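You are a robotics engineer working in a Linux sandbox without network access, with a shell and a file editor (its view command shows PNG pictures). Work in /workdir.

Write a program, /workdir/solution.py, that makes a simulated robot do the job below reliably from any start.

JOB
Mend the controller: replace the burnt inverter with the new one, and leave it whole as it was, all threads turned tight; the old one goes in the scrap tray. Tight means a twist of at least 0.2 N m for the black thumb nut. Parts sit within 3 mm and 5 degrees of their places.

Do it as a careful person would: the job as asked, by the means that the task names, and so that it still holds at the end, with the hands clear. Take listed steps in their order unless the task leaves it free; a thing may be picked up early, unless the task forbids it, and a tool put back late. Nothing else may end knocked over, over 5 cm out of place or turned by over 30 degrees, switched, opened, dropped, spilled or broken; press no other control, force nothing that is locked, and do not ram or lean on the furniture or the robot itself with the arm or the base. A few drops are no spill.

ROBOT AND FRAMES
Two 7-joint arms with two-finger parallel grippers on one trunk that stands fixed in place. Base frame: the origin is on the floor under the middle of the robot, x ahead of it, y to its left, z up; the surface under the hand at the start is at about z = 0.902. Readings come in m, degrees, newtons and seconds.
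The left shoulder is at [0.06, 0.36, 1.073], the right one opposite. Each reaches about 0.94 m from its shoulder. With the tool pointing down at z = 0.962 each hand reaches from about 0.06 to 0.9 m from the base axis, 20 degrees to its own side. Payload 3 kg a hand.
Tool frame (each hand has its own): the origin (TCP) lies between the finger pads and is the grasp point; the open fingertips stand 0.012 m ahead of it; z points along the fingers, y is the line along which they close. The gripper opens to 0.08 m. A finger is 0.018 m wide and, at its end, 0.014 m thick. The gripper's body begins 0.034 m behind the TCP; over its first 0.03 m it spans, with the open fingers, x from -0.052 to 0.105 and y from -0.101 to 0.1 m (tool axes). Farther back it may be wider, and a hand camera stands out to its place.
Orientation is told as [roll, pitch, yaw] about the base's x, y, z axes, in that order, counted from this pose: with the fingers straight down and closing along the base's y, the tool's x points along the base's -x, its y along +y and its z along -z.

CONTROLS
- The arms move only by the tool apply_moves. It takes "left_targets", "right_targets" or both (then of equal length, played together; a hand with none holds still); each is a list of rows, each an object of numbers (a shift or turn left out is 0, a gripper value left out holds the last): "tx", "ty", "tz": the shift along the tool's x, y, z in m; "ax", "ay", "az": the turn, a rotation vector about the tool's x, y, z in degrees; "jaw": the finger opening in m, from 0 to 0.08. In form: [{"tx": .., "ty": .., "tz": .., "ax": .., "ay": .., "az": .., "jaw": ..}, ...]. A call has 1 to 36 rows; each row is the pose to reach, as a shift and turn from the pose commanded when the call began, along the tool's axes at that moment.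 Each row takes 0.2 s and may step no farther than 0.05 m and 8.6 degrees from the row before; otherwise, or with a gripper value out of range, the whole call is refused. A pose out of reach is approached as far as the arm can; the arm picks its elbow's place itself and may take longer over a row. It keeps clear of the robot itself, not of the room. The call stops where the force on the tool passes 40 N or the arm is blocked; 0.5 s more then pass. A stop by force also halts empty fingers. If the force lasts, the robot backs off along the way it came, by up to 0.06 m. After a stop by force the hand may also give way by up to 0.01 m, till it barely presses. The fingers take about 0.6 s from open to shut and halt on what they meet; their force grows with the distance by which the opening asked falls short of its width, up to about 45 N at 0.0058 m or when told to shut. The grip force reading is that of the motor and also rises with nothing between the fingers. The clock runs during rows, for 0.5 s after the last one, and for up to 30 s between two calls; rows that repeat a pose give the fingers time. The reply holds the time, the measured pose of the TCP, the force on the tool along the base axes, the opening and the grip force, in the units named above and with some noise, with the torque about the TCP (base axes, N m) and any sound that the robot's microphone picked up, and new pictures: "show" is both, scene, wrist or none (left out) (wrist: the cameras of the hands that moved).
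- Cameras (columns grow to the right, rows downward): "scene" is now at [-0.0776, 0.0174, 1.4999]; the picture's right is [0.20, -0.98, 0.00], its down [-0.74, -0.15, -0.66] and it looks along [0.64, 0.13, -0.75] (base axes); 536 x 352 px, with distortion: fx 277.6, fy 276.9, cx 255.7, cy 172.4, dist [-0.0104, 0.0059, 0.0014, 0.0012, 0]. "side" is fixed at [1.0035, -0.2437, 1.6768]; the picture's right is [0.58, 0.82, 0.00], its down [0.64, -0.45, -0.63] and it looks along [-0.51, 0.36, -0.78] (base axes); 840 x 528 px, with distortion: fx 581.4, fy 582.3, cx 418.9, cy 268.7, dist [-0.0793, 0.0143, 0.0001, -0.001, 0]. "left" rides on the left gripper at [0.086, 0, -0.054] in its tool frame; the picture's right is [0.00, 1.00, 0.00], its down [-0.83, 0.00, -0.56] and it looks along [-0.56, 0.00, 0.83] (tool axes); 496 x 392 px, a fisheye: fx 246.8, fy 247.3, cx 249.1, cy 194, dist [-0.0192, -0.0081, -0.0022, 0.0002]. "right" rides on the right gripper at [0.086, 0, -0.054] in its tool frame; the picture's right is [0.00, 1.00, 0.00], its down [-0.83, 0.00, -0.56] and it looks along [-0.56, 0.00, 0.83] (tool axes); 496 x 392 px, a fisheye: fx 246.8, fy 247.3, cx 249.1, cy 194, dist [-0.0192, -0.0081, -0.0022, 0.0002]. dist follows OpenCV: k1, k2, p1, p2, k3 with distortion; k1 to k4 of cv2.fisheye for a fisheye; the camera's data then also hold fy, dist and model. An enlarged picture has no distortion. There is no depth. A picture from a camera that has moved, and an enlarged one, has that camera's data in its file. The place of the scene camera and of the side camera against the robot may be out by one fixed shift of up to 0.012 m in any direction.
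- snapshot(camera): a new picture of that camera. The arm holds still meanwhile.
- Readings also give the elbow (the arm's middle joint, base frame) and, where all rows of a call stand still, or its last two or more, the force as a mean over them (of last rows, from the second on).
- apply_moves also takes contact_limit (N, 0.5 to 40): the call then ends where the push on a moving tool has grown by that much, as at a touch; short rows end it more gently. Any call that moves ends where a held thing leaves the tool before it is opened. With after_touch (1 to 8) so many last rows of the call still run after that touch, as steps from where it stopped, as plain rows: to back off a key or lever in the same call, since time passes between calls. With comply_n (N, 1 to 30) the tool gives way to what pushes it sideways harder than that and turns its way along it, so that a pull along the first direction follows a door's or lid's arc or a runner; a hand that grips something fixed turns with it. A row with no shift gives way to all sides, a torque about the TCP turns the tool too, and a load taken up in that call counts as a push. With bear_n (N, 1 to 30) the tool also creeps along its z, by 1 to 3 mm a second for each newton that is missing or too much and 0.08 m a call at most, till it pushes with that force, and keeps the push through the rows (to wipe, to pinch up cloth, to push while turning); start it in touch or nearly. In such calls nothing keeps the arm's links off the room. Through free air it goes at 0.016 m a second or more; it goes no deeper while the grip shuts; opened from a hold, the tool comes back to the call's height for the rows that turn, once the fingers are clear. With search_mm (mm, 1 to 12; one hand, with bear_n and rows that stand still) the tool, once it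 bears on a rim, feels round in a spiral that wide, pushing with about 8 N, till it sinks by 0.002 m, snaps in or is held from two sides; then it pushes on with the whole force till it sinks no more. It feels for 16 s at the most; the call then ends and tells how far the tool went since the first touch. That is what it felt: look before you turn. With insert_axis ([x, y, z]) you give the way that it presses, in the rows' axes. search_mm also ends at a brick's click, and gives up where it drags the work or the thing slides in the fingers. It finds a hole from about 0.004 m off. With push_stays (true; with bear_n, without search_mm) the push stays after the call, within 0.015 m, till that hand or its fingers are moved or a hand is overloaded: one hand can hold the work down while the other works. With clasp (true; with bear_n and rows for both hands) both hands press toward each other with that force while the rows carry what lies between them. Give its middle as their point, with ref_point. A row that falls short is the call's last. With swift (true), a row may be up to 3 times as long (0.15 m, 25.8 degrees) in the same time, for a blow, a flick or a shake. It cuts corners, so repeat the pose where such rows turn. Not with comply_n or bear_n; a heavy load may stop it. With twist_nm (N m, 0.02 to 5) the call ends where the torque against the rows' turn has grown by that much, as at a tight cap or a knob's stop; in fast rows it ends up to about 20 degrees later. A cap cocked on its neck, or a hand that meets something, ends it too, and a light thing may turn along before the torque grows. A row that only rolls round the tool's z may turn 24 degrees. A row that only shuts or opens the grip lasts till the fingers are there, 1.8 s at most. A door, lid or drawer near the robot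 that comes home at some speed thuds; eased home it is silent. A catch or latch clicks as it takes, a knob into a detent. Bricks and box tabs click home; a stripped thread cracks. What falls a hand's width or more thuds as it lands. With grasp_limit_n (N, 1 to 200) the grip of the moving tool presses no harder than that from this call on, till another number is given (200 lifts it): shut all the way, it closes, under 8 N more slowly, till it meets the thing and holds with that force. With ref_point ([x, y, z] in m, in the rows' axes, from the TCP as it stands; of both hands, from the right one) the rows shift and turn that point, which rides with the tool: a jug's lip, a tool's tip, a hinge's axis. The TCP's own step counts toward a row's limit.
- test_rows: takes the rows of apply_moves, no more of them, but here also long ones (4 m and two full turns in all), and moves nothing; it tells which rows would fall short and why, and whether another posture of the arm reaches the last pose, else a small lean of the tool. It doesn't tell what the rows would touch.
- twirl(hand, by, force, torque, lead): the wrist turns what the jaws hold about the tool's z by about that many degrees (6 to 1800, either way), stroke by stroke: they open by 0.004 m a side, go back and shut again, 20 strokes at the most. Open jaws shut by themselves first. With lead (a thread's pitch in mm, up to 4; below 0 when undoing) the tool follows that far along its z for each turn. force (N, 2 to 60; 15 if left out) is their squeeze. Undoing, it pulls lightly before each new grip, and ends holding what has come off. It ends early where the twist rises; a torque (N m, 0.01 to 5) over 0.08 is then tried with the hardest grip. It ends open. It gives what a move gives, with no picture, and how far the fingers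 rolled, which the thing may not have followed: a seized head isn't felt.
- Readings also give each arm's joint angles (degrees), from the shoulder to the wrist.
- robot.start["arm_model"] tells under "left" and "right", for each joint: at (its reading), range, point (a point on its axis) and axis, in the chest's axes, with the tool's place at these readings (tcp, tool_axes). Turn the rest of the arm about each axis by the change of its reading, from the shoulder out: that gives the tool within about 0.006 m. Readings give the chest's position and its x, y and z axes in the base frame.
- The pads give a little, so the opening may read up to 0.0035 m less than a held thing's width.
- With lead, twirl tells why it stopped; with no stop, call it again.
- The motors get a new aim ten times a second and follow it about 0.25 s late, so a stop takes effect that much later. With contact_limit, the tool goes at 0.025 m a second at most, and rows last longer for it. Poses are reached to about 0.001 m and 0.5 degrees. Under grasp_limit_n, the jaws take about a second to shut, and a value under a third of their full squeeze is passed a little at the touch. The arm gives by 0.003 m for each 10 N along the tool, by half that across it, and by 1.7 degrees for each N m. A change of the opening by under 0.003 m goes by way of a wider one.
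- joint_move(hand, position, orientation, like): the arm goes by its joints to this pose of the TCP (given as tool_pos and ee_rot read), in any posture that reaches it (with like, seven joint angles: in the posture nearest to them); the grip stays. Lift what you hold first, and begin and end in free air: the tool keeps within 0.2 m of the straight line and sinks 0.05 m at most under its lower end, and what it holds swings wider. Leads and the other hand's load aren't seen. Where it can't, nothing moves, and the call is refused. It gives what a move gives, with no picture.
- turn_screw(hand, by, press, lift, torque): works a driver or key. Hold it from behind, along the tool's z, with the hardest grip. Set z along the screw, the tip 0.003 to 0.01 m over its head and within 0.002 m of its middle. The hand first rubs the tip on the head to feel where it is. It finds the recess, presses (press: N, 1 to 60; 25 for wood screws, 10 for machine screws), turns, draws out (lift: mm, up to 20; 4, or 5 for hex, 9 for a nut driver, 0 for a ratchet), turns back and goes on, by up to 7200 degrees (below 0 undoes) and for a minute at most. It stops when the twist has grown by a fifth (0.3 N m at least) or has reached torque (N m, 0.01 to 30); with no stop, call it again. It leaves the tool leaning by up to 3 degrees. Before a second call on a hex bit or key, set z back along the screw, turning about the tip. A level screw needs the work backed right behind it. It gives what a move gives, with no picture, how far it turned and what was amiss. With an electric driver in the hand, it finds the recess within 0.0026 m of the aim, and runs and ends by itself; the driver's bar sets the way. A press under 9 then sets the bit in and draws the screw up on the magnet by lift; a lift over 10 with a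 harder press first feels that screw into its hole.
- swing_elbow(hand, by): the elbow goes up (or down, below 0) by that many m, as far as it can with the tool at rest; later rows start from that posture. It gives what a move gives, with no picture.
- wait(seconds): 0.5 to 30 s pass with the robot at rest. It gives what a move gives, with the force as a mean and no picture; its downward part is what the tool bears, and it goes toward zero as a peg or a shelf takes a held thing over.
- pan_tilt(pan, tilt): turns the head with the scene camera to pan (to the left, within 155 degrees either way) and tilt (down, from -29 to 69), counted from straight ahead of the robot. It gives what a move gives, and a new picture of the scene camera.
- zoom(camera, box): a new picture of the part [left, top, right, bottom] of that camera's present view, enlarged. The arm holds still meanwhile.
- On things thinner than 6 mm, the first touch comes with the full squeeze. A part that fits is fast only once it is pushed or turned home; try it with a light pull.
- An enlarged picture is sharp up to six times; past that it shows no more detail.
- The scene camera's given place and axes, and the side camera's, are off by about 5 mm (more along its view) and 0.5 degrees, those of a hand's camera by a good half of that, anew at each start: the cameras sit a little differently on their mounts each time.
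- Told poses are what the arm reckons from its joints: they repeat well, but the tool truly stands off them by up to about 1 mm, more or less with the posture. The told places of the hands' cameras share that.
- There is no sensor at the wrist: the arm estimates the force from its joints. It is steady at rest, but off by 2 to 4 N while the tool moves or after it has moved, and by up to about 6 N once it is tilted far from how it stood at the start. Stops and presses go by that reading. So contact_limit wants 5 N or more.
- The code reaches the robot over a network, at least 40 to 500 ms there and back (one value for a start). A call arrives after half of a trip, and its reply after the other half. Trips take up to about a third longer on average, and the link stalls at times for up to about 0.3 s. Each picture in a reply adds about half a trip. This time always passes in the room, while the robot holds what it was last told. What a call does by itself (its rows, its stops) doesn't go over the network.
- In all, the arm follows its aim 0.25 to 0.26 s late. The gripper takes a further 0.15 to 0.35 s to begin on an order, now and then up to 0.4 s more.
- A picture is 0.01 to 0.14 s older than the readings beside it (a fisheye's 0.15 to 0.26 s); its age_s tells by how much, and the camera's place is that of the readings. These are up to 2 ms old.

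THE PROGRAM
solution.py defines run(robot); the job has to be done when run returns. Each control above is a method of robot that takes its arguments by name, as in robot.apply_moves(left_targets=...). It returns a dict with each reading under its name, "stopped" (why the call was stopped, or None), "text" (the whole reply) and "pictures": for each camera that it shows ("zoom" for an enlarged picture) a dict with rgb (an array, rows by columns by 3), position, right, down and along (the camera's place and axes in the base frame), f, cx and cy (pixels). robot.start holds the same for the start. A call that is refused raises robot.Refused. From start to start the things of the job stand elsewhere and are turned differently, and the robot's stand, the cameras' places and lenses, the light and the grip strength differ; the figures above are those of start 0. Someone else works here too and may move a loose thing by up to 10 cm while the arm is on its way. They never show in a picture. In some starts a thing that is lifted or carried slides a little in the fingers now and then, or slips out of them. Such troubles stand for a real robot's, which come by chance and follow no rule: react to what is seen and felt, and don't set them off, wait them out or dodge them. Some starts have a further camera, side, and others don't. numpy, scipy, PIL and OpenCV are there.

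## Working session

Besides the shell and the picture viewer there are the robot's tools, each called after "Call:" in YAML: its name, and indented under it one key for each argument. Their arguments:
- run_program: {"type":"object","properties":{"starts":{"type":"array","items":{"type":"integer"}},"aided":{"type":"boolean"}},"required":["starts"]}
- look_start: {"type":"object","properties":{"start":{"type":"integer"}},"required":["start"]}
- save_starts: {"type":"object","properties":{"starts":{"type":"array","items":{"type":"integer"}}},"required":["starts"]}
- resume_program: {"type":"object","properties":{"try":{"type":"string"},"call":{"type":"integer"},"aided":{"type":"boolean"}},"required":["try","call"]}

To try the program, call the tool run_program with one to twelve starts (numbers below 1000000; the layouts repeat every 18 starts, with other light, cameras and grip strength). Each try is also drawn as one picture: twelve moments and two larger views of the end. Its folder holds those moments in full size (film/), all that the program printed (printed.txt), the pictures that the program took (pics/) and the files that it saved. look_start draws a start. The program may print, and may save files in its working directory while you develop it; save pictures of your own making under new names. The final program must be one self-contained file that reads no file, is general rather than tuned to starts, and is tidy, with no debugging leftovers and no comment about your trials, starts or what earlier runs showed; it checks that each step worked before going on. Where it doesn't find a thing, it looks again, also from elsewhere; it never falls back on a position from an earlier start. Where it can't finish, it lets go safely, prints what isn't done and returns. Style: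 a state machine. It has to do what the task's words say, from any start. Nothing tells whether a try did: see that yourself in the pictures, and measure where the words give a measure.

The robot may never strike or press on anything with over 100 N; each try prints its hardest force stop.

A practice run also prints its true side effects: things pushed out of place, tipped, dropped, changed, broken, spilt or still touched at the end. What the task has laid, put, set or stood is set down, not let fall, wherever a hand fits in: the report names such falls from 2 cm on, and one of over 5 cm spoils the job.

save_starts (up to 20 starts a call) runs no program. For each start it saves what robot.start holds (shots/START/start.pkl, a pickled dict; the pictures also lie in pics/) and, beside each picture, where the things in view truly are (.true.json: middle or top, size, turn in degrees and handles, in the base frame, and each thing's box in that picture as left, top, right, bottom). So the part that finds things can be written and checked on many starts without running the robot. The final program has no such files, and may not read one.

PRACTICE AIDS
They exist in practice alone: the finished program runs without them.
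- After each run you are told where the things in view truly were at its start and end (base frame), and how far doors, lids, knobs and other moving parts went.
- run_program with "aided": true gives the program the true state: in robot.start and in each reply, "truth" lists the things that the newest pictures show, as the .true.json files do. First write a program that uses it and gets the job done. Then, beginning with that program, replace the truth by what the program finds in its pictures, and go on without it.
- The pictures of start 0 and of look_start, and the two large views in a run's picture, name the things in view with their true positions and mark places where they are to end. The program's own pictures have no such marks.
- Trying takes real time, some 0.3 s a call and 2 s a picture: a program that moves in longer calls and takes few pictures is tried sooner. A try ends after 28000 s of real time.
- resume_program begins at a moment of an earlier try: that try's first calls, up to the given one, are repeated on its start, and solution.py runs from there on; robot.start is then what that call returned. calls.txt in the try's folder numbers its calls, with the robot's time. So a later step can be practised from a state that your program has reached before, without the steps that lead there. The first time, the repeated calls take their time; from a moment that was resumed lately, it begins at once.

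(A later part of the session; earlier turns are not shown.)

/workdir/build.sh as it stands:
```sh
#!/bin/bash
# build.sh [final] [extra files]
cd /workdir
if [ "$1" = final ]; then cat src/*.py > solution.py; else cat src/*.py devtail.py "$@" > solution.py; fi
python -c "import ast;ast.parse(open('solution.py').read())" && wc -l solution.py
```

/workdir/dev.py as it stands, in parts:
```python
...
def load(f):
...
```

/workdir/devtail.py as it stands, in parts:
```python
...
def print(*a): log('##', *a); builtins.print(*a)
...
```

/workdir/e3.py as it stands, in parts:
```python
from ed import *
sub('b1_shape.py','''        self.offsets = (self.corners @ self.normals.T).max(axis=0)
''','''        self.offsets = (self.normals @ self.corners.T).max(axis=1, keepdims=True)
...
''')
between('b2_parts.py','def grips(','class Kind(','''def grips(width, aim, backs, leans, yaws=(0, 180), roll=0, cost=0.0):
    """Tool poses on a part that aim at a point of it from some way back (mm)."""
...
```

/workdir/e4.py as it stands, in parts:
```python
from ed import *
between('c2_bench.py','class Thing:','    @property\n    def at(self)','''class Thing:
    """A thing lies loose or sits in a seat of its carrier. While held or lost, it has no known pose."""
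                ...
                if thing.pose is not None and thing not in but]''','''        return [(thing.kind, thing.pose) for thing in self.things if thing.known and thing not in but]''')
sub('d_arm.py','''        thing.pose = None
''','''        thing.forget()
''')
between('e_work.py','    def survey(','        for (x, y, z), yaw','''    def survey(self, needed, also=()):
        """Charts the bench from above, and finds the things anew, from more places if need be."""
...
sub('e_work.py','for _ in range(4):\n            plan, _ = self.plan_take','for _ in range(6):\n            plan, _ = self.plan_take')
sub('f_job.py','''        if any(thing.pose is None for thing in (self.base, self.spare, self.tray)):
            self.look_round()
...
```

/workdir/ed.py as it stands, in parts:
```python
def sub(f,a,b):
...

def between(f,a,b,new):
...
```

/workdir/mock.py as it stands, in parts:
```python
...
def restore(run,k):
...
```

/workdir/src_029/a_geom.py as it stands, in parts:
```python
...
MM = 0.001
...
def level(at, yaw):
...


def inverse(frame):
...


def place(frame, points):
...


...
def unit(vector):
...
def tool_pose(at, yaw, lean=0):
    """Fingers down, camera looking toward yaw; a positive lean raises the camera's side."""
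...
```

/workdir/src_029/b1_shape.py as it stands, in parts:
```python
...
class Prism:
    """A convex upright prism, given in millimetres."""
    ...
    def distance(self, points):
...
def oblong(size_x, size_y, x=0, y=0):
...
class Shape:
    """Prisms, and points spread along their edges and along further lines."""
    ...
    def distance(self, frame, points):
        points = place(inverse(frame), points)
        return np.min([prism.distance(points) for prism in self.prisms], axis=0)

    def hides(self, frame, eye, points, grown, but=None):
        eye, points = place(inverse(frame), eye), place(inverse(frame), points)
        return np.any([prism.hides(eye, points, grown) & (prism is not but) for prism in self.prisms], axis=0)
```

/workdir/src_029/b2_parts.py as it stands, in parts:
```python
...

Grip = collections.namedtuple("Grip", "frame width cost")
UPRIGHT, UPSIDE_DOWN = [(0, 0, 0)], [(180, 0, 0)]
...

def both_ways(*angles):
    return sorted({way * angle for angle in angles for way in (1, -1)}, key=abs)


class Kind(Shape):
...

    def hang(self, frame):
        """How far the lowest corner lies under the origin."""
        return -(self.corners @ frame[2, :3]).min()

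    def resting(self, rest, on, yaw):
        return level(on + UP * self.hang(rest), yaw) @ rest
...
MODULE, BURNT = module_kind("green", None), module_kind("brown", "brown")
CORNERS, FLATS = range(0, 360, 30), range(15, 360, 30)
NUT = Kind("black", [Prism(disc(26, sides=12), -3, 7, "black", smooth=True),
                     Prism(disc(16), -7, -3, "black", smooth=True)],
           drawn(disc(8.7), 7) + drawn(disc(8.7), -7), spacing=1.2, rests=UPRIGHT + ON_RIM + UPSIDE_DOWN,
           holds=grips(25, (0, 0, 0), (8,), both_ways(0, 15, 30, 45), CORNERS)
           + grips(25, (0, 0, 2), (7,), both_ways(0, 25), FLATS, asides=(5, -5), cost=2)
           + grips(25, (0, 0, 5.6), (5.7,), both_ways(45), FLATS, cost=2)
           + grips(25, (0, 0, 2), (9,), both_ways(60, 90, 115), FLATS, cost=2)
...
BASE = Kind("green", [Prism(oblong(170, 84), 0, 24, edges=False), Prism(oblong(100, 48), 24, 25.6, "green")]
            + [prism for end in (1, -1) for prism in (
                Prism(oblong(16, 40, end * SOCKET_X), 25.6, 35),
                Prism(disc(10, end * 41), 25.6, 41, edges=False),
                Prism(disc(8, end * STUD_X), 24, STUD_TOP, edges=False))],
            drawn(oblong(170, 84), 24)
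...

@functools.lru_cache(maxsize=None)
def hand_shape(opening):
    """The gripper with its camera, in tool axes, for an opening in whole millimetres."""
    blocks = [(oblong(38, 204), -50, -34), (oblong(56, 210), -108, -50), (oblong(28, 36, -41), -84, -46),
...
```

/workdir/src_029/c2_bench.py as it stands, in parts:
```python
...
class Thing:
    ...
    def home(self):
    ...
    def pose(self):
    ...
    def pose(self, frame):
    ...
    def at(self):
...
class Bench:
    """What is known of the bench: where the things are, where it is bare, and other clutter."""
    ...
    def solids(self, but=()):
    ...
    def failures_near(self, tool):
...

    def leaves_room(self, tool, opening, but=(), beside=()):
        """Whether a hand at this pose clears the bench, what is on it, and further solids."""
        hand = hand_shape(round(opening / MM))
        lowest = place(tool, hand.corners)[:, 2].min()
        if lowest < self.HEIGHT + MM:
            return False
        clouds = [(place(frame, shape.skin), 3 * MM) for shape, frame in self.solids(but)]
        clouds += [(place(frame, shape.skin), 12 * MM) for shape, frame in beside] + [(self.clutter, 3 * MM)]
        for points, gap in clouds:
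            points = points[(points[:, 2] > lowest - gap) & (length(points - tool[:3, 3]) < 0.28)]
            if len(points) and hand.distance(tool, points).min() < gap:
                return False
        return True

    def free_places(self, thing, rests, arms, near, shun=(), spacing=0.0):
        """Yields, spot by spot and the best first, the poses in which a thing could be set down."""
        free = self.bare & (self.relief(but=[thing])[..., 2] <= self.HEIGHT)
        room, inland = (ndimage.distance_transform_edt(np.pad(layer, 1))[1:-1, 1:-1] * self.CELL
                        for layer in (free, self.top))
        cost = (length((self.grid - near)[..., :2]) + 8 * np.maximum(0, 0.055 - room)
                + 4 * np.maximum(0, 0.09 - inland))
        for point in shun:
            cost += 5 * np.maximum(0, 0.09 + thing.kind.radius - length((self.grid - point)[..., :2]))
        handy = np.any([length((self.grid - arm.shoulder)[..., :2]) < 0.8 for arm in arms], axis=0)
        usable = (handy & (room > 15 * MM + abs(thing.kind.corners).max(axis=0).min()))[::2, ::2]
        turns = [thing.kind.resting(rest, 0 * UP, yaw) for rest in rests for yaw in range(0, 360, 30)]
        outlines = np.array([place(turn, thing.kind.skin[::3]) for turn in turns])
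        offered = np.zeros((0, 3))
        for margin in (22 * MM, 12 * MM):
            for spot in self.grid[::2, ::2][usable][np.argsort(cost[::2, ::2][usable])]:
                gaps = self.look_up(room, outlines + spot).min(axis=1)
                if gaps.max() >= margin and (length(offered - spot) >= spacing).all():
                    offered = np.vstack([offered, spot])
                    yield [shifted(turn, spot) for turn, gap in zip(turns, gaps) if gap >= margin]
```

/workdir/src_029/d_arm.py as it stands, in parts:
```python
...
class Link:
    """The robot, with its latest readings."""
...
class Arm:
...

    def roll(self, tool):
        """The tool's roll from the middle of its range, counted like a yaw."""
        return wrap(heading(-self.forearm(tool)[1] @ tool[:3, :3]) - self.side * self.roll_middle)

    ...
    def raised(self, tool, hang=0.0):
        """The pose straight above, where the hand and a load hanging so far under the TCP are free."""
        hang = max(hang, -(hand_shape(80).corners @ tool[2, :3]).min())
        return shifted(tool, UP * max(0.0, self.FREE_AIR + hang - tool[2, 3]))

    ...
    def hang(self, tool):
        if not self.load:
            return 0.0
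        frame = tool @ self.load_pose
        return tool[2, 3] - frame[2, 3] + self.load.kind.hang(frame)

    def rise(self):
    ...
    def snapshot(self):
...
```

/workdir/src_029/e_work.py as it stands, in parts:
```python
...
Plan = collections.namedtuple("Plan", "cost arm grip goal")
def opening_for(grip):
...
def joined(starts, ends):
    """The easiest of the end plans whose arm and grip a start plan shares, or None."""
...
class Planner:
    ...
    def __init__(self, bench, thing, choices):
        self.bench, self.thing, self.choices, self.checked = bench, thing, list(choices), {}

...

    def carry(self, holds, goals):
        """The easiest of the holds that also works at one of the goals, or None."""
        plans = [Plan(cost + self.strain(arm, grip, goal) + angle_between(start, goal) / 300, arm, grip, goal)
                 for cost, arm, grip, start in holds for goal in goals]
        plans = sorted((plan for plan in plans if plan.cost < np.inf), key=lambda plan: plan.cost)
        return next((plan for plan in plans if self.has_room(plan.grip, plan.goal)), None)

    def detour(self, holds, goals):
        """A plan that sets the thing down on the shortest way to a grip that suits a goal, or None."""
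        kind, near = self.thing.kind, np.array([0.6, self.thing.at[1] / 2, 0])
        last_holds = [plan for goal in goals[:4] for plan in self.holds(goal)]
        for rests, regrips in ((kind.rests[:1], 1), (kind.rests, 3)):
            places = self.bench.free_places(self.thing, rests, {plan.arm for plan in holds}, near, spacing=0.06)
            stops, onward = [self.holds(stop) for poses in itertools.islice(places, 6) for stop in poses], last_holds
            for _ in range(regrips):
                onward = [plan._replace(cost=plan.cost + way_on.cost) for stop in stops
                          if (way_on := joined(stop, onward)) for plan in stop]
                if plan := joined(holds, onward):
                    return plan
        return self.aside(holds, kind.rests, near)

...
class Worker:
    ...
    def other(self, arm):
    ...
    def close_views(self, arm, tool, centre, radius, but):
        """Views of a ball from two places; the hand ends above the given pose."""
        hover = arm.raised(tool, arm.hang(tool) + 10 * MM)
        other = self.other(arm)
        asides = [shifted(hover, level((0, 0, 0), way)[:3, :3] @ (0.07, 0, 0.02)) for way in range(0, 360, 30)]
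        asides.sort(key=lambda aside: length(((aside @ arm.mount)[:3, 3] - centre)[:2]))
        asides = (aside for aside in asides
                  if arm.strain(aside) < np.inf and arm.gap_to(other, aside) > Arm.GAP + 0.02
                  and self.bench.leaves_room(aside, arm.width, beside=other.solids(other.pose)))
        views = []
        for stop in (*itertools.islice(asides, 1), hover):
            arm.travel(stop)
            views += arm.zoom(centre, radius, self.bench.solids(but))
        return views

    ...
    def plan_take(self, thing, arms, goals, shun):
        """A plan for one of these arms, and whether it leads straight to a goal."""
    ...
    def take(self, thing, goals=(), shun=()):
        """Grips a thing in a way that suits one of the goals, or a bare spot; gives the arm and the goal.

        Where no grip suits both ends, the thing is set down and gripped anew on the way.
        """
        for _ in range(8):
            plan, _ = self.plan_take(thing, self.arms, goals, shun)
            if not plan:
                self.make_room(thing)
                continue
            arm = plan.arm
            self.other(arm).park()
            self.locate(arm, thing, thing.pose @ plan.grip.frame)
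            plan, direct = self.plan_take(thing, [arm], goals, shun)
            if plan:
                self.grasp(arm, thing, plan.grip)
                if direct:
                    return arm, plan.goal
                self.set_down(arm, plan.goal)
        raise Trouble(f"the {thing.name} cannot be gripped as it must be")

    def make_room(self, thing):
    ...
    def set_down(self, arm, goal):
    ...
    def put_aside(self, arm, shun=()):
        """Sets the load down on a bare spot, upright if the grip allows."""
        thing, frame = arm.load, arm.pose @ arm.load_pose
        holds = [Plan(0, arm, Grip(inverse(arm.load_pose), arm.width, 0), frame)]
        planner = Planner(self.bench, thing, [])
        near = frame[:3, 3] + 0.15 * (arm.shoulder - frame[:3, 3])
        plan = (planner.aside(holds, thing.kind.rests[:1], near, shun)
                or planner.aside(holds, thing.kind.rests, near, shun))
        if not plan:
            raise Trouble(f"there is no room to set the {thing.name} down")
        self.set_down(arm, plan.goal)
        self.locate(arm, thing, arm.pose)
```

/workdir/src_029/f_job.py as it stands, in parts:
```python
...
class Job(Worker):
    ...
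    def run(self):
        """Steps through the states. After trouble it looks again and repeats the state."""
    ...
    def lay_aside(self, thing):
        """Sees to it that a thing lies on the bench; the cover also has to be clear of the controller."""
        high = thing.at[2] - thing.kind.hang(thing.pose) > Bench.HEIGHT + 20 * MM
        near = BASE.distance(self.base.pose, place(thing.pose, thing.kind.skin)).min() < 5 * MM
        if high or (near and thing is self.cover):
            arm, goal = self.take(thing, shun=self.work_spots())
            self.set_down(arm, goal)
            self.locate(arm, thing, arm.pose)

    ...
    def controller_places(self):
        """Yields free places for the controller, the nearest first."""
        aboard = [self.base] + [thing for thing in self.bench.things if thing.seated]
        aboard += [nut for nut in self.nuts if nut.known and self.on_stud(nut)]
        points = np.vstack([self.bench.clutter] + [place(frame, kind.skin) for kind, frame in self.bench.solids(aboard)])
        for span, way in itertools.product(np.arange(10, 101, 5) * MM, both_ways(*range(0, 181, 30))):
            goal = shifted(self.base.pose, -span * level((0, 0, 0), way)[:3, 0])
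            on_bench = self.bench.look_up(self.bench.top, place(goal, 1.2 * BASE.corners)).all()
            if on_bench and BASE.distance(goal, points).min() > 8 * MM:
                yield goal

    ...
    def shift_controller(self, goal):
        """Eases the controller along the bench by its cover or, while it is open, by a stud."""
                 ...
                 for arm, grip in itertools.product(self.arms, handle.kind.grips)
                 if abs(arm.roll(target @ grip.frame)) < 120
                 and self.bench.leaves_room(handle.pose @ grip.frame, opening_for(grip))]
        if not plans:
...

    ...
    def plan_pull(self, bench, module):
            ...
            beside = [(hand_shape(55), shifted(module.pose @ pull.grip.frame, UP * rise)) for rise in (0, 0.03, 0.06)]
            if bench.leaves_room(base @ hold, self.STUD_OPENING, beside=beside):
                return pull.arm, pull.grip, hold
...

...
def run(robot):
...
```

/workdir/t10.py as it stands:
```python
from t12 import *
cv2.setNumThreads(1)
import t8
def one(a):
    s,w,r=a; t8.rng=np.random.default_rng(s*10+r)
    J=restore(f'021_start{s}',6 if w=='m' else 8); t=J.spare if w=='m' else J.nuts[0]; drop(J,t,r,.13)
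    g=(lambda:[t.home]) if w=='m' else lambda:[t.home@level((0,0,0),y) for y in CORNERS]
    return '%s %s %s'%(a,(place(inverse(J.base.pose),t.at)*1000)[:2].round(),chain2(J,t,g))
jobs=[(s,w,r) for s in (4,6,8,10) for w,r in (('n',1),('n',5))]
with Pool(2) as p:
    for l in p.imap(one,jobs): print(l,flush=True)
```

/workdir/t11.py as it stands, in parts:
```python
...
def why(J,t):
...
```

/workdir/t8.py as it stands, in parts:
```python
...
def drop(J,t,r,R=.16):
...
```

View /workdir/v/m.png

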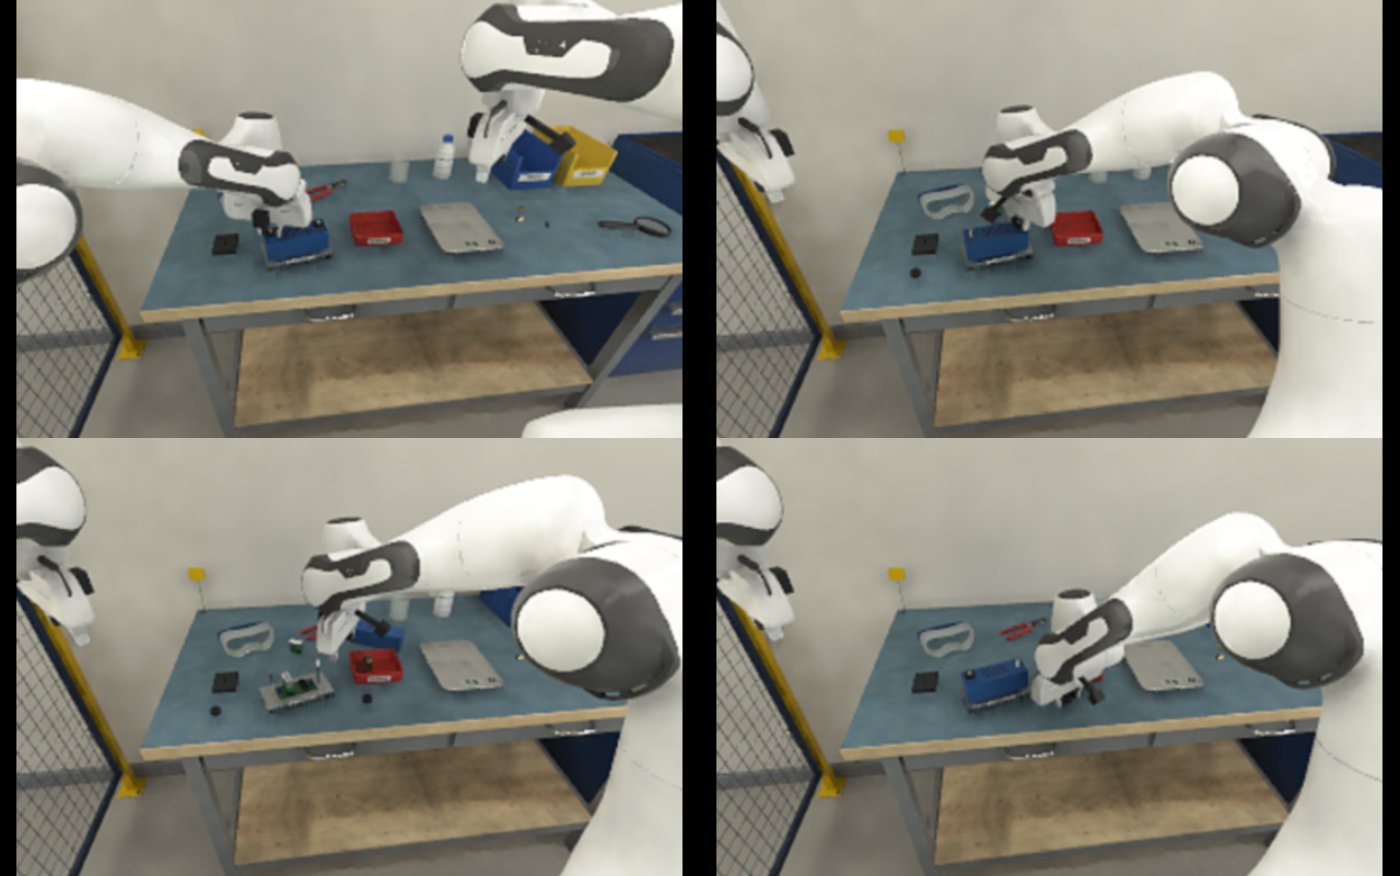

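```bash
cd /workdir
cat ed.py t8.py; cat > e5.py <<'E'
from ed import *
sub('b1_shape.py','''    def hides(self, frame, eye, points, grown, but=None):''','''    def clears(self, frame, points, gap):
        corners = place(frame, self.corners)
        near = ((points > corners.min(axis=0) - gap) & (points < corners.max(axis=0) + gap)).all(axis=1)
        return not near.any() or self.distance(frame, points[near]).min() >= gap

    def hang(self, frame):
        """How far the lowest corner lies under the origin."""
        return -(self.corners @ frame[2, :3]).min()

    def bottom(self, frame):
        return frame[2, 3] - self.hang(frame)

    def hides(self, frame, eye, points, grown, but=None):''')
sub('b1_shape.py','''for prism in self.prisms], axis=0)


''','''for prism in self.prisms], axis=0)


def skins(solids):
    return np.vstack([place(frame, shape.skin) for shape, frame in solids])


''')
sub('b2_parts.py','''    def hang(self, frame):
        """How far the lowest corner lies under the origin."""
        return -(self.corners @ frame[2, :3]).min()

''','')
between('b2_parts.py','Grip = coll','def both_ways','''# A part that rights itself may be let go askew of its resting pose.
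Grip = collections.namedtuple("Grip", "frame width cost askew", defaults=(0.0, np.eye(4)))
CORNERS, FLATS = range(0, 360, 30), range(15, 360, 30)      # of a thumb nut
UPRIGHT, UPSIDE_DOWN = [(0, 0, 0)], [(180, 0, 0)]
ON_SIDE = [(0, 90, 0), (0, -90, 0), (90, 0, 0), (-90, 0, 0)]
ON_RIM = [90 * level((0, 0, 0), yaw)[:3, 0] for yaw in FLATS[::3]]


def grips(width, aim, backs, leans, yaws=(0, 180), roll=0, asides=(0,), cost=0.0, askew=0):
    """Tool poses on a part that aim at a point of it from some way back and aside (mm)."""
    point = pose(np.multiply(aim, MM), (roll, 0, 0))
    return [Grip(point @ tool_pose((0, 0, 0), yaw, lean) @ pose((aside * MM, 0, -back * MM)), width * MM,
                 cost + abs(lean) / 60 + abs(back - backs[0]) / 5, pose(turn=askew * level((0, 0, 0), yaw)[:3, 1]))
            for back, lean, yaw, aside in itertools.product(backs, leans, yaws, asides)]


''')
sub('b2_parts.py','''CORNERS, FLATS = range(0, 360, 30), range(15, 360, 30)
NUT''','NUT')
between('b2_parts.py','           + grips(25, (0, 0, 5.6)','COVER =','''           + grips(25, (0, 0, 2), (8,), (-40,), FLATS[::3], cost=2, askew=15)
           + grips(25, (0, 0, 2), (8,), (-90, 90, -65, 115), FLATS[::3], cost=1)
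           + grips(25, (0, 0, 1.4), (11,), (155,), FLATS[::3], askew=-15)
           + grips(25, (0, 0, 4), (11,), (180,), CORNERS))
''')
between('c2_bench.py','    def leaves_room','    def free_places','''    def obstacles(self, but=()):
        return np.vstack([self.clutter, skins(self.solids(but))])

''')
sub('b2_parts.py','''

@functools.lru_cache''','''FOREARM = Shape([Prism(oblong(320, 110, -105), -55, 130, edges=False)])


@functools.lru_cache''')
sub('d_arm.py','''    def roll(self, tool):''','''    def has_room(self, tool, opening, obstacles, beside=()):
        """Whether the hand and the forearm clear the bench, the obstacles, and the other hand's solids."""
        hand, (wrist, way) = hand_shape(round(opening / MM)), self.forearm(tool)
        inward, forearm = self.side * unit(np.cross(tool[:3, 2], way)), pose(wrist)
        forearm[:3, :3] = np.column_stack([way, np.cross(inward, way), inward])
        return (all(shape.bottom(frame) >= Bench.HEIGHT + gap / 3 and shape.clears(frame, obstacles, gap)
                    for shape, frame, gap in ((hand, tool, 3 * MM), (FOREARM, forearm, 12 * MM)))
                and (not beside or hand.clears(tool, skins(beside), 12 * MM)))

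    def roll(self, tool):''')
sub('d_arm.py','''max(hang, -(hand_shape(80).corners @ tool[2, :3]).min())''','''max(hang, hand_shape(80).hang(tool))''')
sub('d_arm.py','''        if not self.load:
            return 0.0
        frame = tool @ self.load_pose
        return tool[2, 3] - frame[2, 3] + self.load.kind.hang(frame)
''','''        return tool[2, 3] - self.load.kind.bottom(tool @ self.load_pose) if self.load else 0.0
''')
between('e_work.py','        self.bench, self.thing, self.choices','    def carry','''        self.bench, self.thing, self.choices = bench, thing, list(choices)
        self.obstacles = bench.obstacles(but=[thing])

    def strain(self, arm, grip, frame):
        tool = frame @ grip.frame
        return arm.strain(tool, tool[2, 3] - self.thing.kind.bottom(frame)) + 2 * self.bench.failures_near(tool)

    def has_room(self, plan):
        return plan.arm.has_room(plan.goal @ plan.grip.frame, opening_for(plan.grip), self.obstacles)

    def holds(self, frame, arriving=False):
        """The ways to take the thing from a pose, or to leave it there, the easiest first."""
        plans = [Plan(grip.cost + self.strain(arm, grip, goal), arm, grip, goal) for arm, grip in self.choices
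                 if (goal := frame @ grip.askew if arriving else frame)[2, :3] @ grip.frame[:3, 2] < -0.4]
        return sorted((plan for plan in plans if plan.cost < np.inf and self.has_room(plan)),
                      key=lambda plan: plan.cost)

''')
sub('e_work.py','next((plan for plan in plans if self.has_room(plan.grip, plan.goal)), None)','next(filter(self.has_room, plans), None)')
sub('e_work.py','''            stops, onward = [self.holds(stop) for poses in itertools.islice(places, 6) for stop in poses], last_holds
            for _ in range(regrips):
                onward = [plan._replace(cost=plan.cost + way_on.cost) for stop in stops
                          if (way_on := joined(stop, onward)) for plan in stop]
''','''            stops = [stop for poses in itertools.islice(places, 6) for stop in poses]
            holds_at = functools.cache(lambda index, arriving: self.holds(stops[index], arriving))
            onward = last_holds
            for _ in range(regrips):
                onward = [plan._replace(cost=plan.cost + way_on.cost) for index in range(len(stops))
                          if (way_on := joined(holds_at(index, False), onward)) for plan in holds_at(index, True)]
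''')
sub('e_work.py','''self.bench.leaves_room(aside, arm.width, beside=other.solids(other.pose))''','''arm.has_room(aside, arm.width, self.bench.obstacles(), other.solids(other.pose))''')
sub('e_work.py','''                self.set_down(arm, plan.goal)
        raise''','''                self.set_down(arm, plan.goal)
                thing.pose = plan.goal @ inverse(plan.grip.askew)
        raise''')
sub('e_work.py','Grip(inverse(arm.load_pose), arm.width, 0)','Grip(inverse(arm.load_pose), arm.width)')
sub('f_job.py','Grip(inverse(arm.load_pose), arm.width, 0)','Grip(inverse(arm.load_pose), arm.width)')
sub('f_job.py','''        points = np.vstack([self.bench.clutter] + [place(frame, kind.skin) for kind, frame in self.bench.solids(aboard)])
''','''        obstacles = self.bench.obstacles(but=aboard)
''')
sub('f_job.py','BASE.distance(goal, points).min() > 8 * MM','BASE.clears(goal, obstacles, 8 * MM)')
sub('f_job.py','self.bench.leaves_room(handle.pose @ grip.frame, opening_for(grip))','arm.has_room(handle.pose @ grip.frame, opening_for(grip), self.bench.obstacles())')
sub('f_job.py','bench.leaves_room(base @ hold, self.STUD_OPENING, beside=beside)','self.other(pull.arm).has_room(base @ hold, self.STUD_OPENING, bench.obstacles(), beside)')
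sub('f_job.py','thing.at[2] - thing.kind.hang(thing.pose) >','thing.kind.bottom(thing.pose) >')
sub('f_job.py','near = BASE.distance(self.base.pose, place(thing.pose, thing.kind.skin)).min() < 5 * MM','near = not BASE.clears(self.base.pose, place(thing.pose, thing.kind.skin), 5 * MM)')
sub('b1_shape.py','np.vstack([place(frame, shape.skin) for shape, frame in solids])','np.vstack([np.zeros((0, 3))] + [place(frame, shape.skin) for shape, frame in solids])')
E
python e5.py; grep -n leaves_room src/*; cat vis.py | head -12; python --version
```

```text
def sub(f,a,b):
    f='/workdir/src/'+f if not f.startswith('/') and not f.startswith('dev') else f
    s=open(f).read(); assert s.count(a)==1,(f,s.count(a),a); open(f,'w').write(s.replace(a,b))

def between(f,a,b,new):
    f='/workdir/src/'+f; s=open(f).read(); i=s.index(a); j=s.index(b,i) if b else len(s); open(f,'w').write(s[:i]+new+s[j:])
from t6 import *
def drop(J,t,r,R=.16):
    B=J.bench
    while 1:
        at=np.array([*(J.base.at[:2]+rng.uniform(-R,R,2)),.902]); F=t.kind.resting(t.kind.rests[r],at,rng.uniform(0,360)); pts=place(F,t.kind.skin)
        if all(k.distance(f,pts).min()>0 for k,f in B.solids([t])) and B.look_up(B.top,pts).all() and length((B.clutter-at)[:,:2]).min()>.03: t.pose=F; return
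if __name__=='__main__':
  J=restore('021_start35',6); print(chain(J,J.spare,[J.spare.home]))
  for s in (1,4,6,8,10,11,12,14,15,16,21,35):
    for r in (1,2,rng.integers(3,6)):
        J=restore(f'021_start{s}',6); t=J.spare; drop(J,t,r); print(s,r,t.at[:2],chain(J,t,[t.home]),flush=True)
import glob
for f in sorted(glob.glob('/workdir/src/*.py')): exec(compile(open(f).read(),f,'exec'))
from dat import *
from scipy import optimize
np.set_printoptions(precision=2,suppress=True,linewidth=160)
def over(view,items,scale=1):
    im=cv2.resize(np.uint8(view.rgb),None,fx=scale,fy=scale,interpolation=cv2.INTER_CUBIC)
    for k,(sh,fr) in enumerate(items):
        p,n=view.edges(sh,fr)
        for u in view.project(place(fr,p)): cv2.circle(im,tuple(np.int32(((u+.5)*scale-.5)*16)),20,[(255,255,0),(255,0,255),(0,255,255),(255,80,0)][k%4],-1,cv2.LINE_AA,4)
    return im
def tr(d,n): return [t for t in d['truth'] if t['name']==n]
Python 3.13.15
```

```bash
cd /workdir && export OMP_NUM_THREADS=1; time python t10.py 2>&1 | tail -20 | cut -c1-220; time python t12.py 2>&1 | cut -c1-200
```

```text
(4, 'n', 1) [ 96. -79.] - | - | - | - | - | - | - | shift[-30. -17.] | FAIL  6s
(4, 'n', 5) [  8. -81.] - | - | - | - | - | - | - | - | FAIL  7s
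(6, 'n', 1) [-15. -55.] shift[-27.  48.] | r w25 50>25 t15 | l w25 4>15 t0 | l w25 0>0 t0  65s
(6, 'n', 5) [ -0. 118.] l w25 25>50 t105 | r w25 15>0 t90 | r w25 50>25 t15 | r w25 25>25 t15 | l w25 15>0 t0  195s
(8, 'n', 1) [-50.  59.] shift[25.  0.] | l w25 25>25 t90 | l w25 50>25 t15 | l w25 15>0 t0  105s
(8, 'n', 5) [65. 99.] r w25 25>50 t105 | l w25 40>25 t90 | l w25 50>25 t15 | l w25 15>0 t0  117s
(10, 'n', 1) [ -10. -121.] - | - | - | - | - | - | - | - | FAIL  22s
/workdir/t12.py:13: RuntimeWarning: invalid value encountered in arccos
  L=lambda F:np.degrees(np.arccos(-(F@p.grip.frame)[2,2]))
(10, 'n', 5) [133.  -6.] l w25 25>50 t105 | l w25 15>nan t90 | l w25 50>25 t15 | l w25 4>15 t0 | l w25 0>0 t0  180s
Still running in the background as job /tmp/bash_jobs.1000/0e7c6bc77ecd (pid 7726).
real	6m45.315s
user	11m33.580s
sys	0m0.164s
```

```bash
cd /workdir && tail -18 /tmp/bash_jobs.1000/0e7c6bc77ecd/stdout; cat > t15.py <<'E'
from t12 import *
import t8,cProfile,pstats
for s,r in ((4,1),(4,5),(10,1),(8,5)):
    t8.rng=np.random.default_rng(s*10+r)
    J=restore(f'021_start{s}',8); t=J.nuts[0]; drop(J,t,r,.13); print(s,r,t.at,J.base.at,why(J,t))
cProfile.run('J.plan_take(t,J.arms,[t.home@level((0,0,0),y) for y in CORNERS],())','/tmp/p')
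pstats.Stats('/tmp/p').sort_stats('cumtime').print_stats(16)
E
export OMP_NUM_THREADS=1; python t15.py | cut -c1-150 | grep -v '^$'
```

```text
 0 l w38 20>20 t0  0s  //  l w38 10>10 t0  0s
 1 shift[ 9. -5.] | r w16 45>45 t0 | r w38 0>0 t0  38s  //  shift[ 9. -5.] | r w16 45>45 t0 | r w38 0>0 t0  39s
 2 r w16 30>30 t0 | l w38 0>0 t0  20s  //  r w16 30>30 t0 | r w38 0>0 t0  21s
 3 l w38 10>10 t0  0s  //  l w38 0>0 t0  0s
 4 r w38 0>0 t0  0s  //  l w38 0>0 t0  0s
 5 l w38 0>0 t0  0s  //  l w38 0>0 t0  0s
 6 r w38 20>20 t0 | l w38 0>0 t0  34s  //  l w38 20>20 t0  0s
 7 r w38 10>10 t0  0s  //  r w38 10>10 t0  0s
 8 l w38 0>0 t0  0s  //  l w38 0>0 t0  0s
 9 r w38 9>10 t0  0s  //  r w38 1>0 t0  0s
10 l w38 20>20 t0  0s  //  l w38 10>10 t0  0s
11 l w38 0>0 t0  0s  //  l w38 0>0 t0  0s
12 shift[ 10. -17.] | l w16 45>45 t0 | l w38 0>0 t0  38s  //  shift[ 10. -17.] | l w16 45>45 t0 | l w38 0>0 t0  36s
13 l w38 0>0 t0  0s  //  l w38 0>0 t0  0s
14 l w38 0>0 t0  0s  //  l w38 0>0 t0  0s
15 l w38 20>20 t0 | l w38 0>0 t0  23s  //  r w38 20>20 t0  0s
16 l w16 30>30 t0 | l w38 0>0 t0  24s  //  l w16 30>30 t0 | l w38 0>0 t0  23s
17 l w38 50>50 t90 | l w38 30>60 t0 | l w38 0>0 t0  70s  //  l w38 50>50 t90 | l w38 30>60 t0 | l w38 0>0 t0  70s
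4 1 [0.8  0.08 0.91] [ 0.72 -0.01  0.9 ] ({'bench+spare+clut': 2, 'cover+clut': 1, 'bench+contr+cover+sound+new i': 1}, 0)
4 5 [ 0.8  -0.01  0.91] [ 0.72 -0.01  0.9 ] ({'contr+cover+sound+new i': 2, 'contr+cover+new i+scrap+clut': 1}, 0)
10 1 [0.74 0.03 0.91] [0.62 0.07 0.9 ] ({'bench+contr+cover+thumb+burnt+sound+new i+scrap': 6, 'bench+contr+cover+thumb+burnt+scrap': 2, 'cover+thumb'
8 5 [0.54 0.04 0.91] [0.66 0.05 0.9 ] ({'contr+cover': 8, 'OK': 7, 'cover+sound': 4, 'contr+cover+sound': 2}, 7)
Wed Dec 23 23:20:06 2026    /tmp/p
         32787571 function calls (32523904 primitive calls) in 52.026 seconds
   Ordered by: cumulative time
   List reduced from 166 to 16 due to restriction <16>
   ncalls  tottime  percall  cumtime  percall filename:lineno(function)
        1    0.000    0.000   52.026   52.026 {built-in method builtins.exec}
        1    0.000    0.000   52.026   52.026 <string>:1(<module>)
        1    0.001    0.001   52.025   52.025 /workdir/src/e_work.py:215(plan_take)
        1    0.010    0.010   51.986   51.986 /workdir/src/e_work.py:45(detour)
      649    0.495    0.001   51.586    0.079 /workdir/src/e_work.py:31(holds)
      644    0.015    0.000   50.349    0.078 /workdir/src/e_work.py:52(<lambda>)
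264374/734    0.094    0.000   38.231    0.052 {built-in method builtins.sorted}
    10732    0.046    0.000   38.221    0.004 /workdir/src/e_work.py:35(<genexpr>)
    43940    0.131    0.000   38.176    0.001 /workdir/src/e_work.py:28(has_room)
    43940    0.351    0.000   38.013    0.001 /workdir/src/d_arm.py:113(has_room)
    43940    0.027    0.000   29.617    0.001 {built-in method builtins.all}
    97963    0.067    0.000   29.603    0.000 /workdir/src/d_arm.py:118(<genexpr>)
    33049    9.612    0.000   29.301    0.001 /workdir/src/b1_shape.py:69(clears)
  2335629   15.530    0.000   15.530    0.000 {method 'reduce' of 'numpy.ufunc' objects}
   164514    3.895    0.000   12.943    0.000 /workdir/src/d_arm.py:93(forearm)
    94236    0.204    0.000   12.816    0.000 /workdir/src/e_work.py:24(strain)
```

```bash
cd /workdir && cat > e5.py <<'E'
from ed import *
sub('b1_shape.py','''        near = ((points > corners.min(axis=0) - gap) & (points < corners.max(axis=0) + gap)).all(axis=1)
        return not near.any() or self.distance(frame, points[near]).min() >= gap
''','''        for axis, (low, high) in enumerate(zip(corners.min(axis=0) - gap, corners.max(axis=0) + gap)):
            points = points.compress((points[:, axis] > low) & (points[:, axis] < high), axis=0)
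        return not len(points) or self.distance(frame, points).min() >= gap
''')
E
python e5.py; grep -E "STATE|##" runs/024_start48/log.txt; grep -E "STATE plug|lower|seize" runs/029_start125/log.txt | awk '$1>500 && $1<1000' | cut -c1-120; cat probe.py | head -30; sed -n '440,444p' runs/024_start48/calls.txt | cut -c1-200
```

```text
   0.0 STATE find the things cpu 0
  77.6 STATE bring the controller within reach cpu 20
  77.6 STATE take the nuts off cpu 21
 365.2 STATE take the cover off cpu 28
 406.5 STATE pull the burnt inverter cpu 30
 495.5 STATE put the burnt inverter in the scrap tray cpu 34
 529.2 STATE plug the new inverter in cpu 38
 646.0 STATE put the cover on cpu 60
 722.2 STATE do the nuts up tight cpu 65
 753.0 ## do the nuts up tight: the thumb nut slipped out of the fingers
 843.1 STATE do the nuts up tight cpu 80
 877.0 ## do the nuts up tight: the thumb nut cannot be gripped as it must be
 944.8 STATE do the nuts up tight cpu 90
 978.7 ## do the nuts up tight: the thumb nut cannot be gripped as it must be
1046.0 STATE do the nuts up tight cpu 99
1079.2 ## do the nuts up tight: the thumb nut cannot be gripped as it must be
1146.6 STATE do the nuts up tight cpu 108
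1179.9 ## do the nuts up tight: the thumb nut cannot be gripped as it must be
1186.5 ## Not done: do the nuts up tight; put the controller back
 525.2   lower r (711.4 -195.9 951.1 y120.5 t10.7) q[  -2   31   16   93    2   60 -109] w37.5 F[0.  0.3 0.6]
 548.4 STATE plug the new inverter in cpu 47
 608.3   lower l (612.5 50.7 970.5 y-108.6 t0.1) q[  0  24  32 106 -15  55 -69] w20.5 F[-1.  -0.5 -0.5]
 709.6   lower l (622.1 213.0 918.7 y126.3 t39.9) q[ -7  15  22 130  78  20  67] w50.8 F[-1.6 -0.7  0.5]
 715.8   seize l (621.6 212.3 918.7 y126.3 t39.9) q[ -7  14  22 130  78  20  67] w37.5 F[-0.5 -2.3 -0.3]
 727.9   lower l (589.9 288.4 925.7 y90.3 t42.0) q[-14  14  12 127  51  55  51] w37.5 F[ 0.5 -2.5  0.1]
 772.2   lower l (590.3 281.6 923.5 y-90.0 t30.6) q[ -11   12   12  129   40   47 -118] w50.5 F[ 0.6 -1.8 -0.4]
 774.1   seize l (590.5 281.7 923.5 y-89.6 t30.4) q[ -11   12   12  128   40   47 -118] w37.2 F[ 0.5 -0.9 -0.4]
 787.7   lower l (596.4 258.8 941.7 y-59.5 t60.9) q[ 14  40  12  86 -38 110 -26] w37.2 F[-0.8 -2.2  0.6]
 809.1   lower l (590.2 270.4 941.2 y-60.4 t0.2) q[ -5   9  15 128  -3  43 -49] w50.3 F[-0.1 -0.7 -0.2]
 811.0   seize l (590.3 270.4 941.2 y-60.4 t0.2) q[ -5   9  15 128  -3  43 -49] w37.5 F[-0.7 -0.9 -0.7]
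 830.4   lower l (660.5 -17.9 980.7 y-44.6 t1.2) q[ 15  34  22  85 -13  62  -5] w37.5 F[-1.8 -0.6  0.4]
 871.1   lower r (590.7 -208.9 949.9 y89.6 t0.3) q[ -1  10  18 126  -4  45 -71] w71.2 F[ 0.  -0.6  0.2]
 877.2   seize r (590.3 -209.2 950.1 y89.7 t0.5) q[ -1  10  18 126  -5  45 -70] w57.8 F[ 1.1 -0.5  0.8]
 894.6   lower r (646.2 -4.5 998.4 y135.1 t0.3) q[ 11  30  25  90 -14  63 -96] w57.8 F[-0.4  0.9 -1.7]
 942.5   lower l (710.4 99.0 915.4 y-119.9 t0.1) q[  9  37  16  89 -12  55 -92] w38.5 F[ 0.  -1.5 -0.2]
 946.8   seize l (709.6 99.2 915.9 y-120.0 t0.4) q[  9  37  16  89 -11  55 -92] w24.0 F[ 1.2 -1.6 -0.2]
 961.3   lower l (603.0 36.2 1014.6 y-104.1 t0.8) q[ 14  18  19 103  -6  60 -70] w24.0 F[ 1.1 -2.5 -1. ]
 988.0   lower l (602.9 36.8 1000.7 y46.2 t0.0) q[ 28  18   3 105  -1  57  78] w41.0 F[ 1.5 -1.8 -0.1]
import builtins,pickle
_f=open('log.txt','w')
def print(*a): builtins.print(*a,file=_f,flush=True)
np.set_printoptions(precision=4,suppress=True)
def run(robot):
    link=Link(robot); L,R=Arm(link,'left'),Arm(link,'right'); D=[]
    def T(n): return [t for t in link.readings['truth'] if t['name']==n]
    def shot(a,tag,at=None,half=41):
        if at is None: p=link.call('snapshot',camera=a.name)['pictures'][a.name]
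        else:
            c=robot.start['pictures'][a.name]; q=place(inverse(a.pose),at)-[.086,0,-.054]
            q=np.array([q[1],-.827*q[0]-.562*q[2],-.562*q[0]+.827*q[2]]); th=np.arctan2(length(q[:2]),q[2]); u=q[:2]/length(q[:2])*th*c['f']+[c['cx'],c['cy']]
            p=link.call('zoom',camera=a.name,box=[int(v) for v in (*(u-half),*(u+half))])['pictures']['zoom']
        D.append(dict(tag=tag,arm=a.name,pic=p,tool=a.pose,width=float(a.read('width')),truth=link.readings['truth']))
        print(tag,a.name,a.read('tool_pos'),'roll',round(a.roll(a.pose)),round(a.side*(a.read('joint angles')[6]-a.roll_middle)),'str',round(a.stretch(a.pose),3),a.read('joint angles'),a.read('width'),[(t['centre'],t['yaw'],t['tilt']) for t in T('inverter')])
    try:
        b=T('motor controller base')[0]; c=np.array(b['centre'])
        for a in (L,R):
            a.move(tool_pose((.6,c[1]*.5+a.side*.2,1.24),0,20)); shot(a,'wide')
            for s in (-1,1): shot(a,'open',place(a.pose,(0,s*.048,0)))
            a.jaws(0); shot(a,'shut',place(a.pose,(0,0,0)),50)
            a.move(tool_pose((.76,c[1]*.5+a.side*.2,1.2),180,30),jaw=.08); shot(a,'wide')
            a.move(tool_pose((.45,a.side*.36,1.2),0))
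        a=min((L,R),key=lambda a:length(c-a.shoulder))
        n=min((np.array(t['centre']) for t in T('black thumb nut')),key=lambda n:length(n-a.shoulder))
        for y in (135,45,-45,-135):
            a.move(tool_pose(n+UP*.065,a.middle_yaw(n)+y)); a.rows([np.zeros(6)])
            shot(a,'nut',n,45); shot(a,'ctl',n-UP*.03,140)
        t=T('inverter')[0]
        if t['tilt']<10:
440 1013.4 s zoom
441 1015.5 s apply_moves
442 1015.8 s zoom
443 1019.2 s apply_moves
444 1023.0 s apply_moves
```

```bash
cd /workdir && cat > mkres.py <<'E'
# mkres.py RUN K INDEX -> res.py : prepare() restores the job's knowledge as at that entry of state K
import sys,pickle,base64,zlib
run,k,i=sys.argv[1],int(sys.argv[2]),int(sys.argv[3]); o=[]; h=open(f'runs/{run}/bench{k}.pkl','rb')
while True:
    try: o.append(pickle.load(h))
    except EOFError: break
S=pickle.load(open('shots/0/start.pkl','rb'))
blob=base64.b64encode(zlib.compress(pickle.dumps(o[i])))
open('res.py','w').write(f'''
import base64,zlib
_li=Link.__init__
def _li2(s,robot):
    _li(s,robot); s.readings['pictures']={{n:robot.snapshot(camera=n)['pictures'][n] for n in ('left','right')}}; s.readings.setdefault('arm_model',{S['arm_model']!r})
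Link.__init__=_li2
def prepare(job):
    B=job.bench; B.bare,B.top,B.clutter,ts=pickle.loads(zlib.decompress(base64.b64decode({blob!r})))
    for t,s in zip(B.things,ts): t.seated,t.loose_pose,t.seat=s
    job.scrapped={k}>5; job.first_pose=job.base.pose
    job.states=dict([('look',job.look_round)]+list(job.states.items())[{k}:])
''')
E
python mkres.py 024_start48 8 1 && ./build.sh res.py && awk '$2>838 && $2<846' runs/024_start48/calls.txt
```

```text
1810 solution.py
339 843.1 s apply_moves
```

Call:
resume_program:
  try: "runs/024_start48"
  call: 339
  aided: true

```text
start 48: the program ran to its end; ended at 1781 s after 428 calls; force stops 0; side effects: none; picture: runs/030_start48/film.png
truly, at the start (base frame, m): motor controller base middle [0.664, 0.041, 0.95], turned -91.0 degrees; inverter middle [0.83, -0.005, 0.923], turned -65.0 degrees; blue controller cover middle [0.664, 0.041, 0.953], turned -91.0 degrees; black thumb nut middle [0.665, 0.101, 0.987], turned -91.0 degrees; black thumb nut middle [0.663, -0.019, 0.987], turned -91.0 degrees; scrap top [0.715, -0.134, 0.906], turned 0.0 degrees; spares holder middle [0.7, 0.19, 0.909], turned -90.0 degrees; safety goggles middle [0.898, 0.15, 0.939], turned -70.0 degrees; scrap tray middle [0.715, -0.134, 0.919], turned 0.0 degrees; parts scale tare button middle [0.612, -0.505, 0.921], slid to -0.0 (shut 0.0, open 0.002); parts scale middle [0.698, -0.45, 0.911], turned -90.0 degrees
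truly, at the end (base frame, m): motor controller base middle [0.664, 0.04, 0.95], turned -92.0 degrees; inverter middle [0.663, 0.02, 0.949], turned -92.0 degrees; blue controller cover middle [0.665, 0.04, 0.953], turned -92.0 degrees; black thumb nut middle [0.666, 0.1, 0.987], turned -26.0 degrees; black thumb nut middle [0.662, -0.02, 0.987], turned -41.0 degrees; burnt inverter middle [0.715, -0.134, 0.927], turned -90.0 degrees; scrap top [0.715, -0.134, 0.906], turned 0.0 degrees; parts scale tare button middle [0.612, -0.505, 0.921], slid to -0.0 (shut 0.0, open 0.002); parts scale middle [0.698, -0.45, 0.911], turned -90.0 degrees; spares holder middle [0.7, 0.19, 0.909], turned -90.0 degrees; scrap tray middle [0.715, -0.134, 0.919], turned 0.0 degrees
truly, parts that move: parts scale tare button slides from 0 (shut) to 2 (open) mm: -0 at the start, -0 to -0 on the way, -0 at the end; left rework bench drawer slides from 0 (shut) to 415 (open) mm: 0 at the start, 0 to 0 on the way, 0 at the end
do the nuts up tight: the fingers did not close on the thumb nut
The controller is mended.
```

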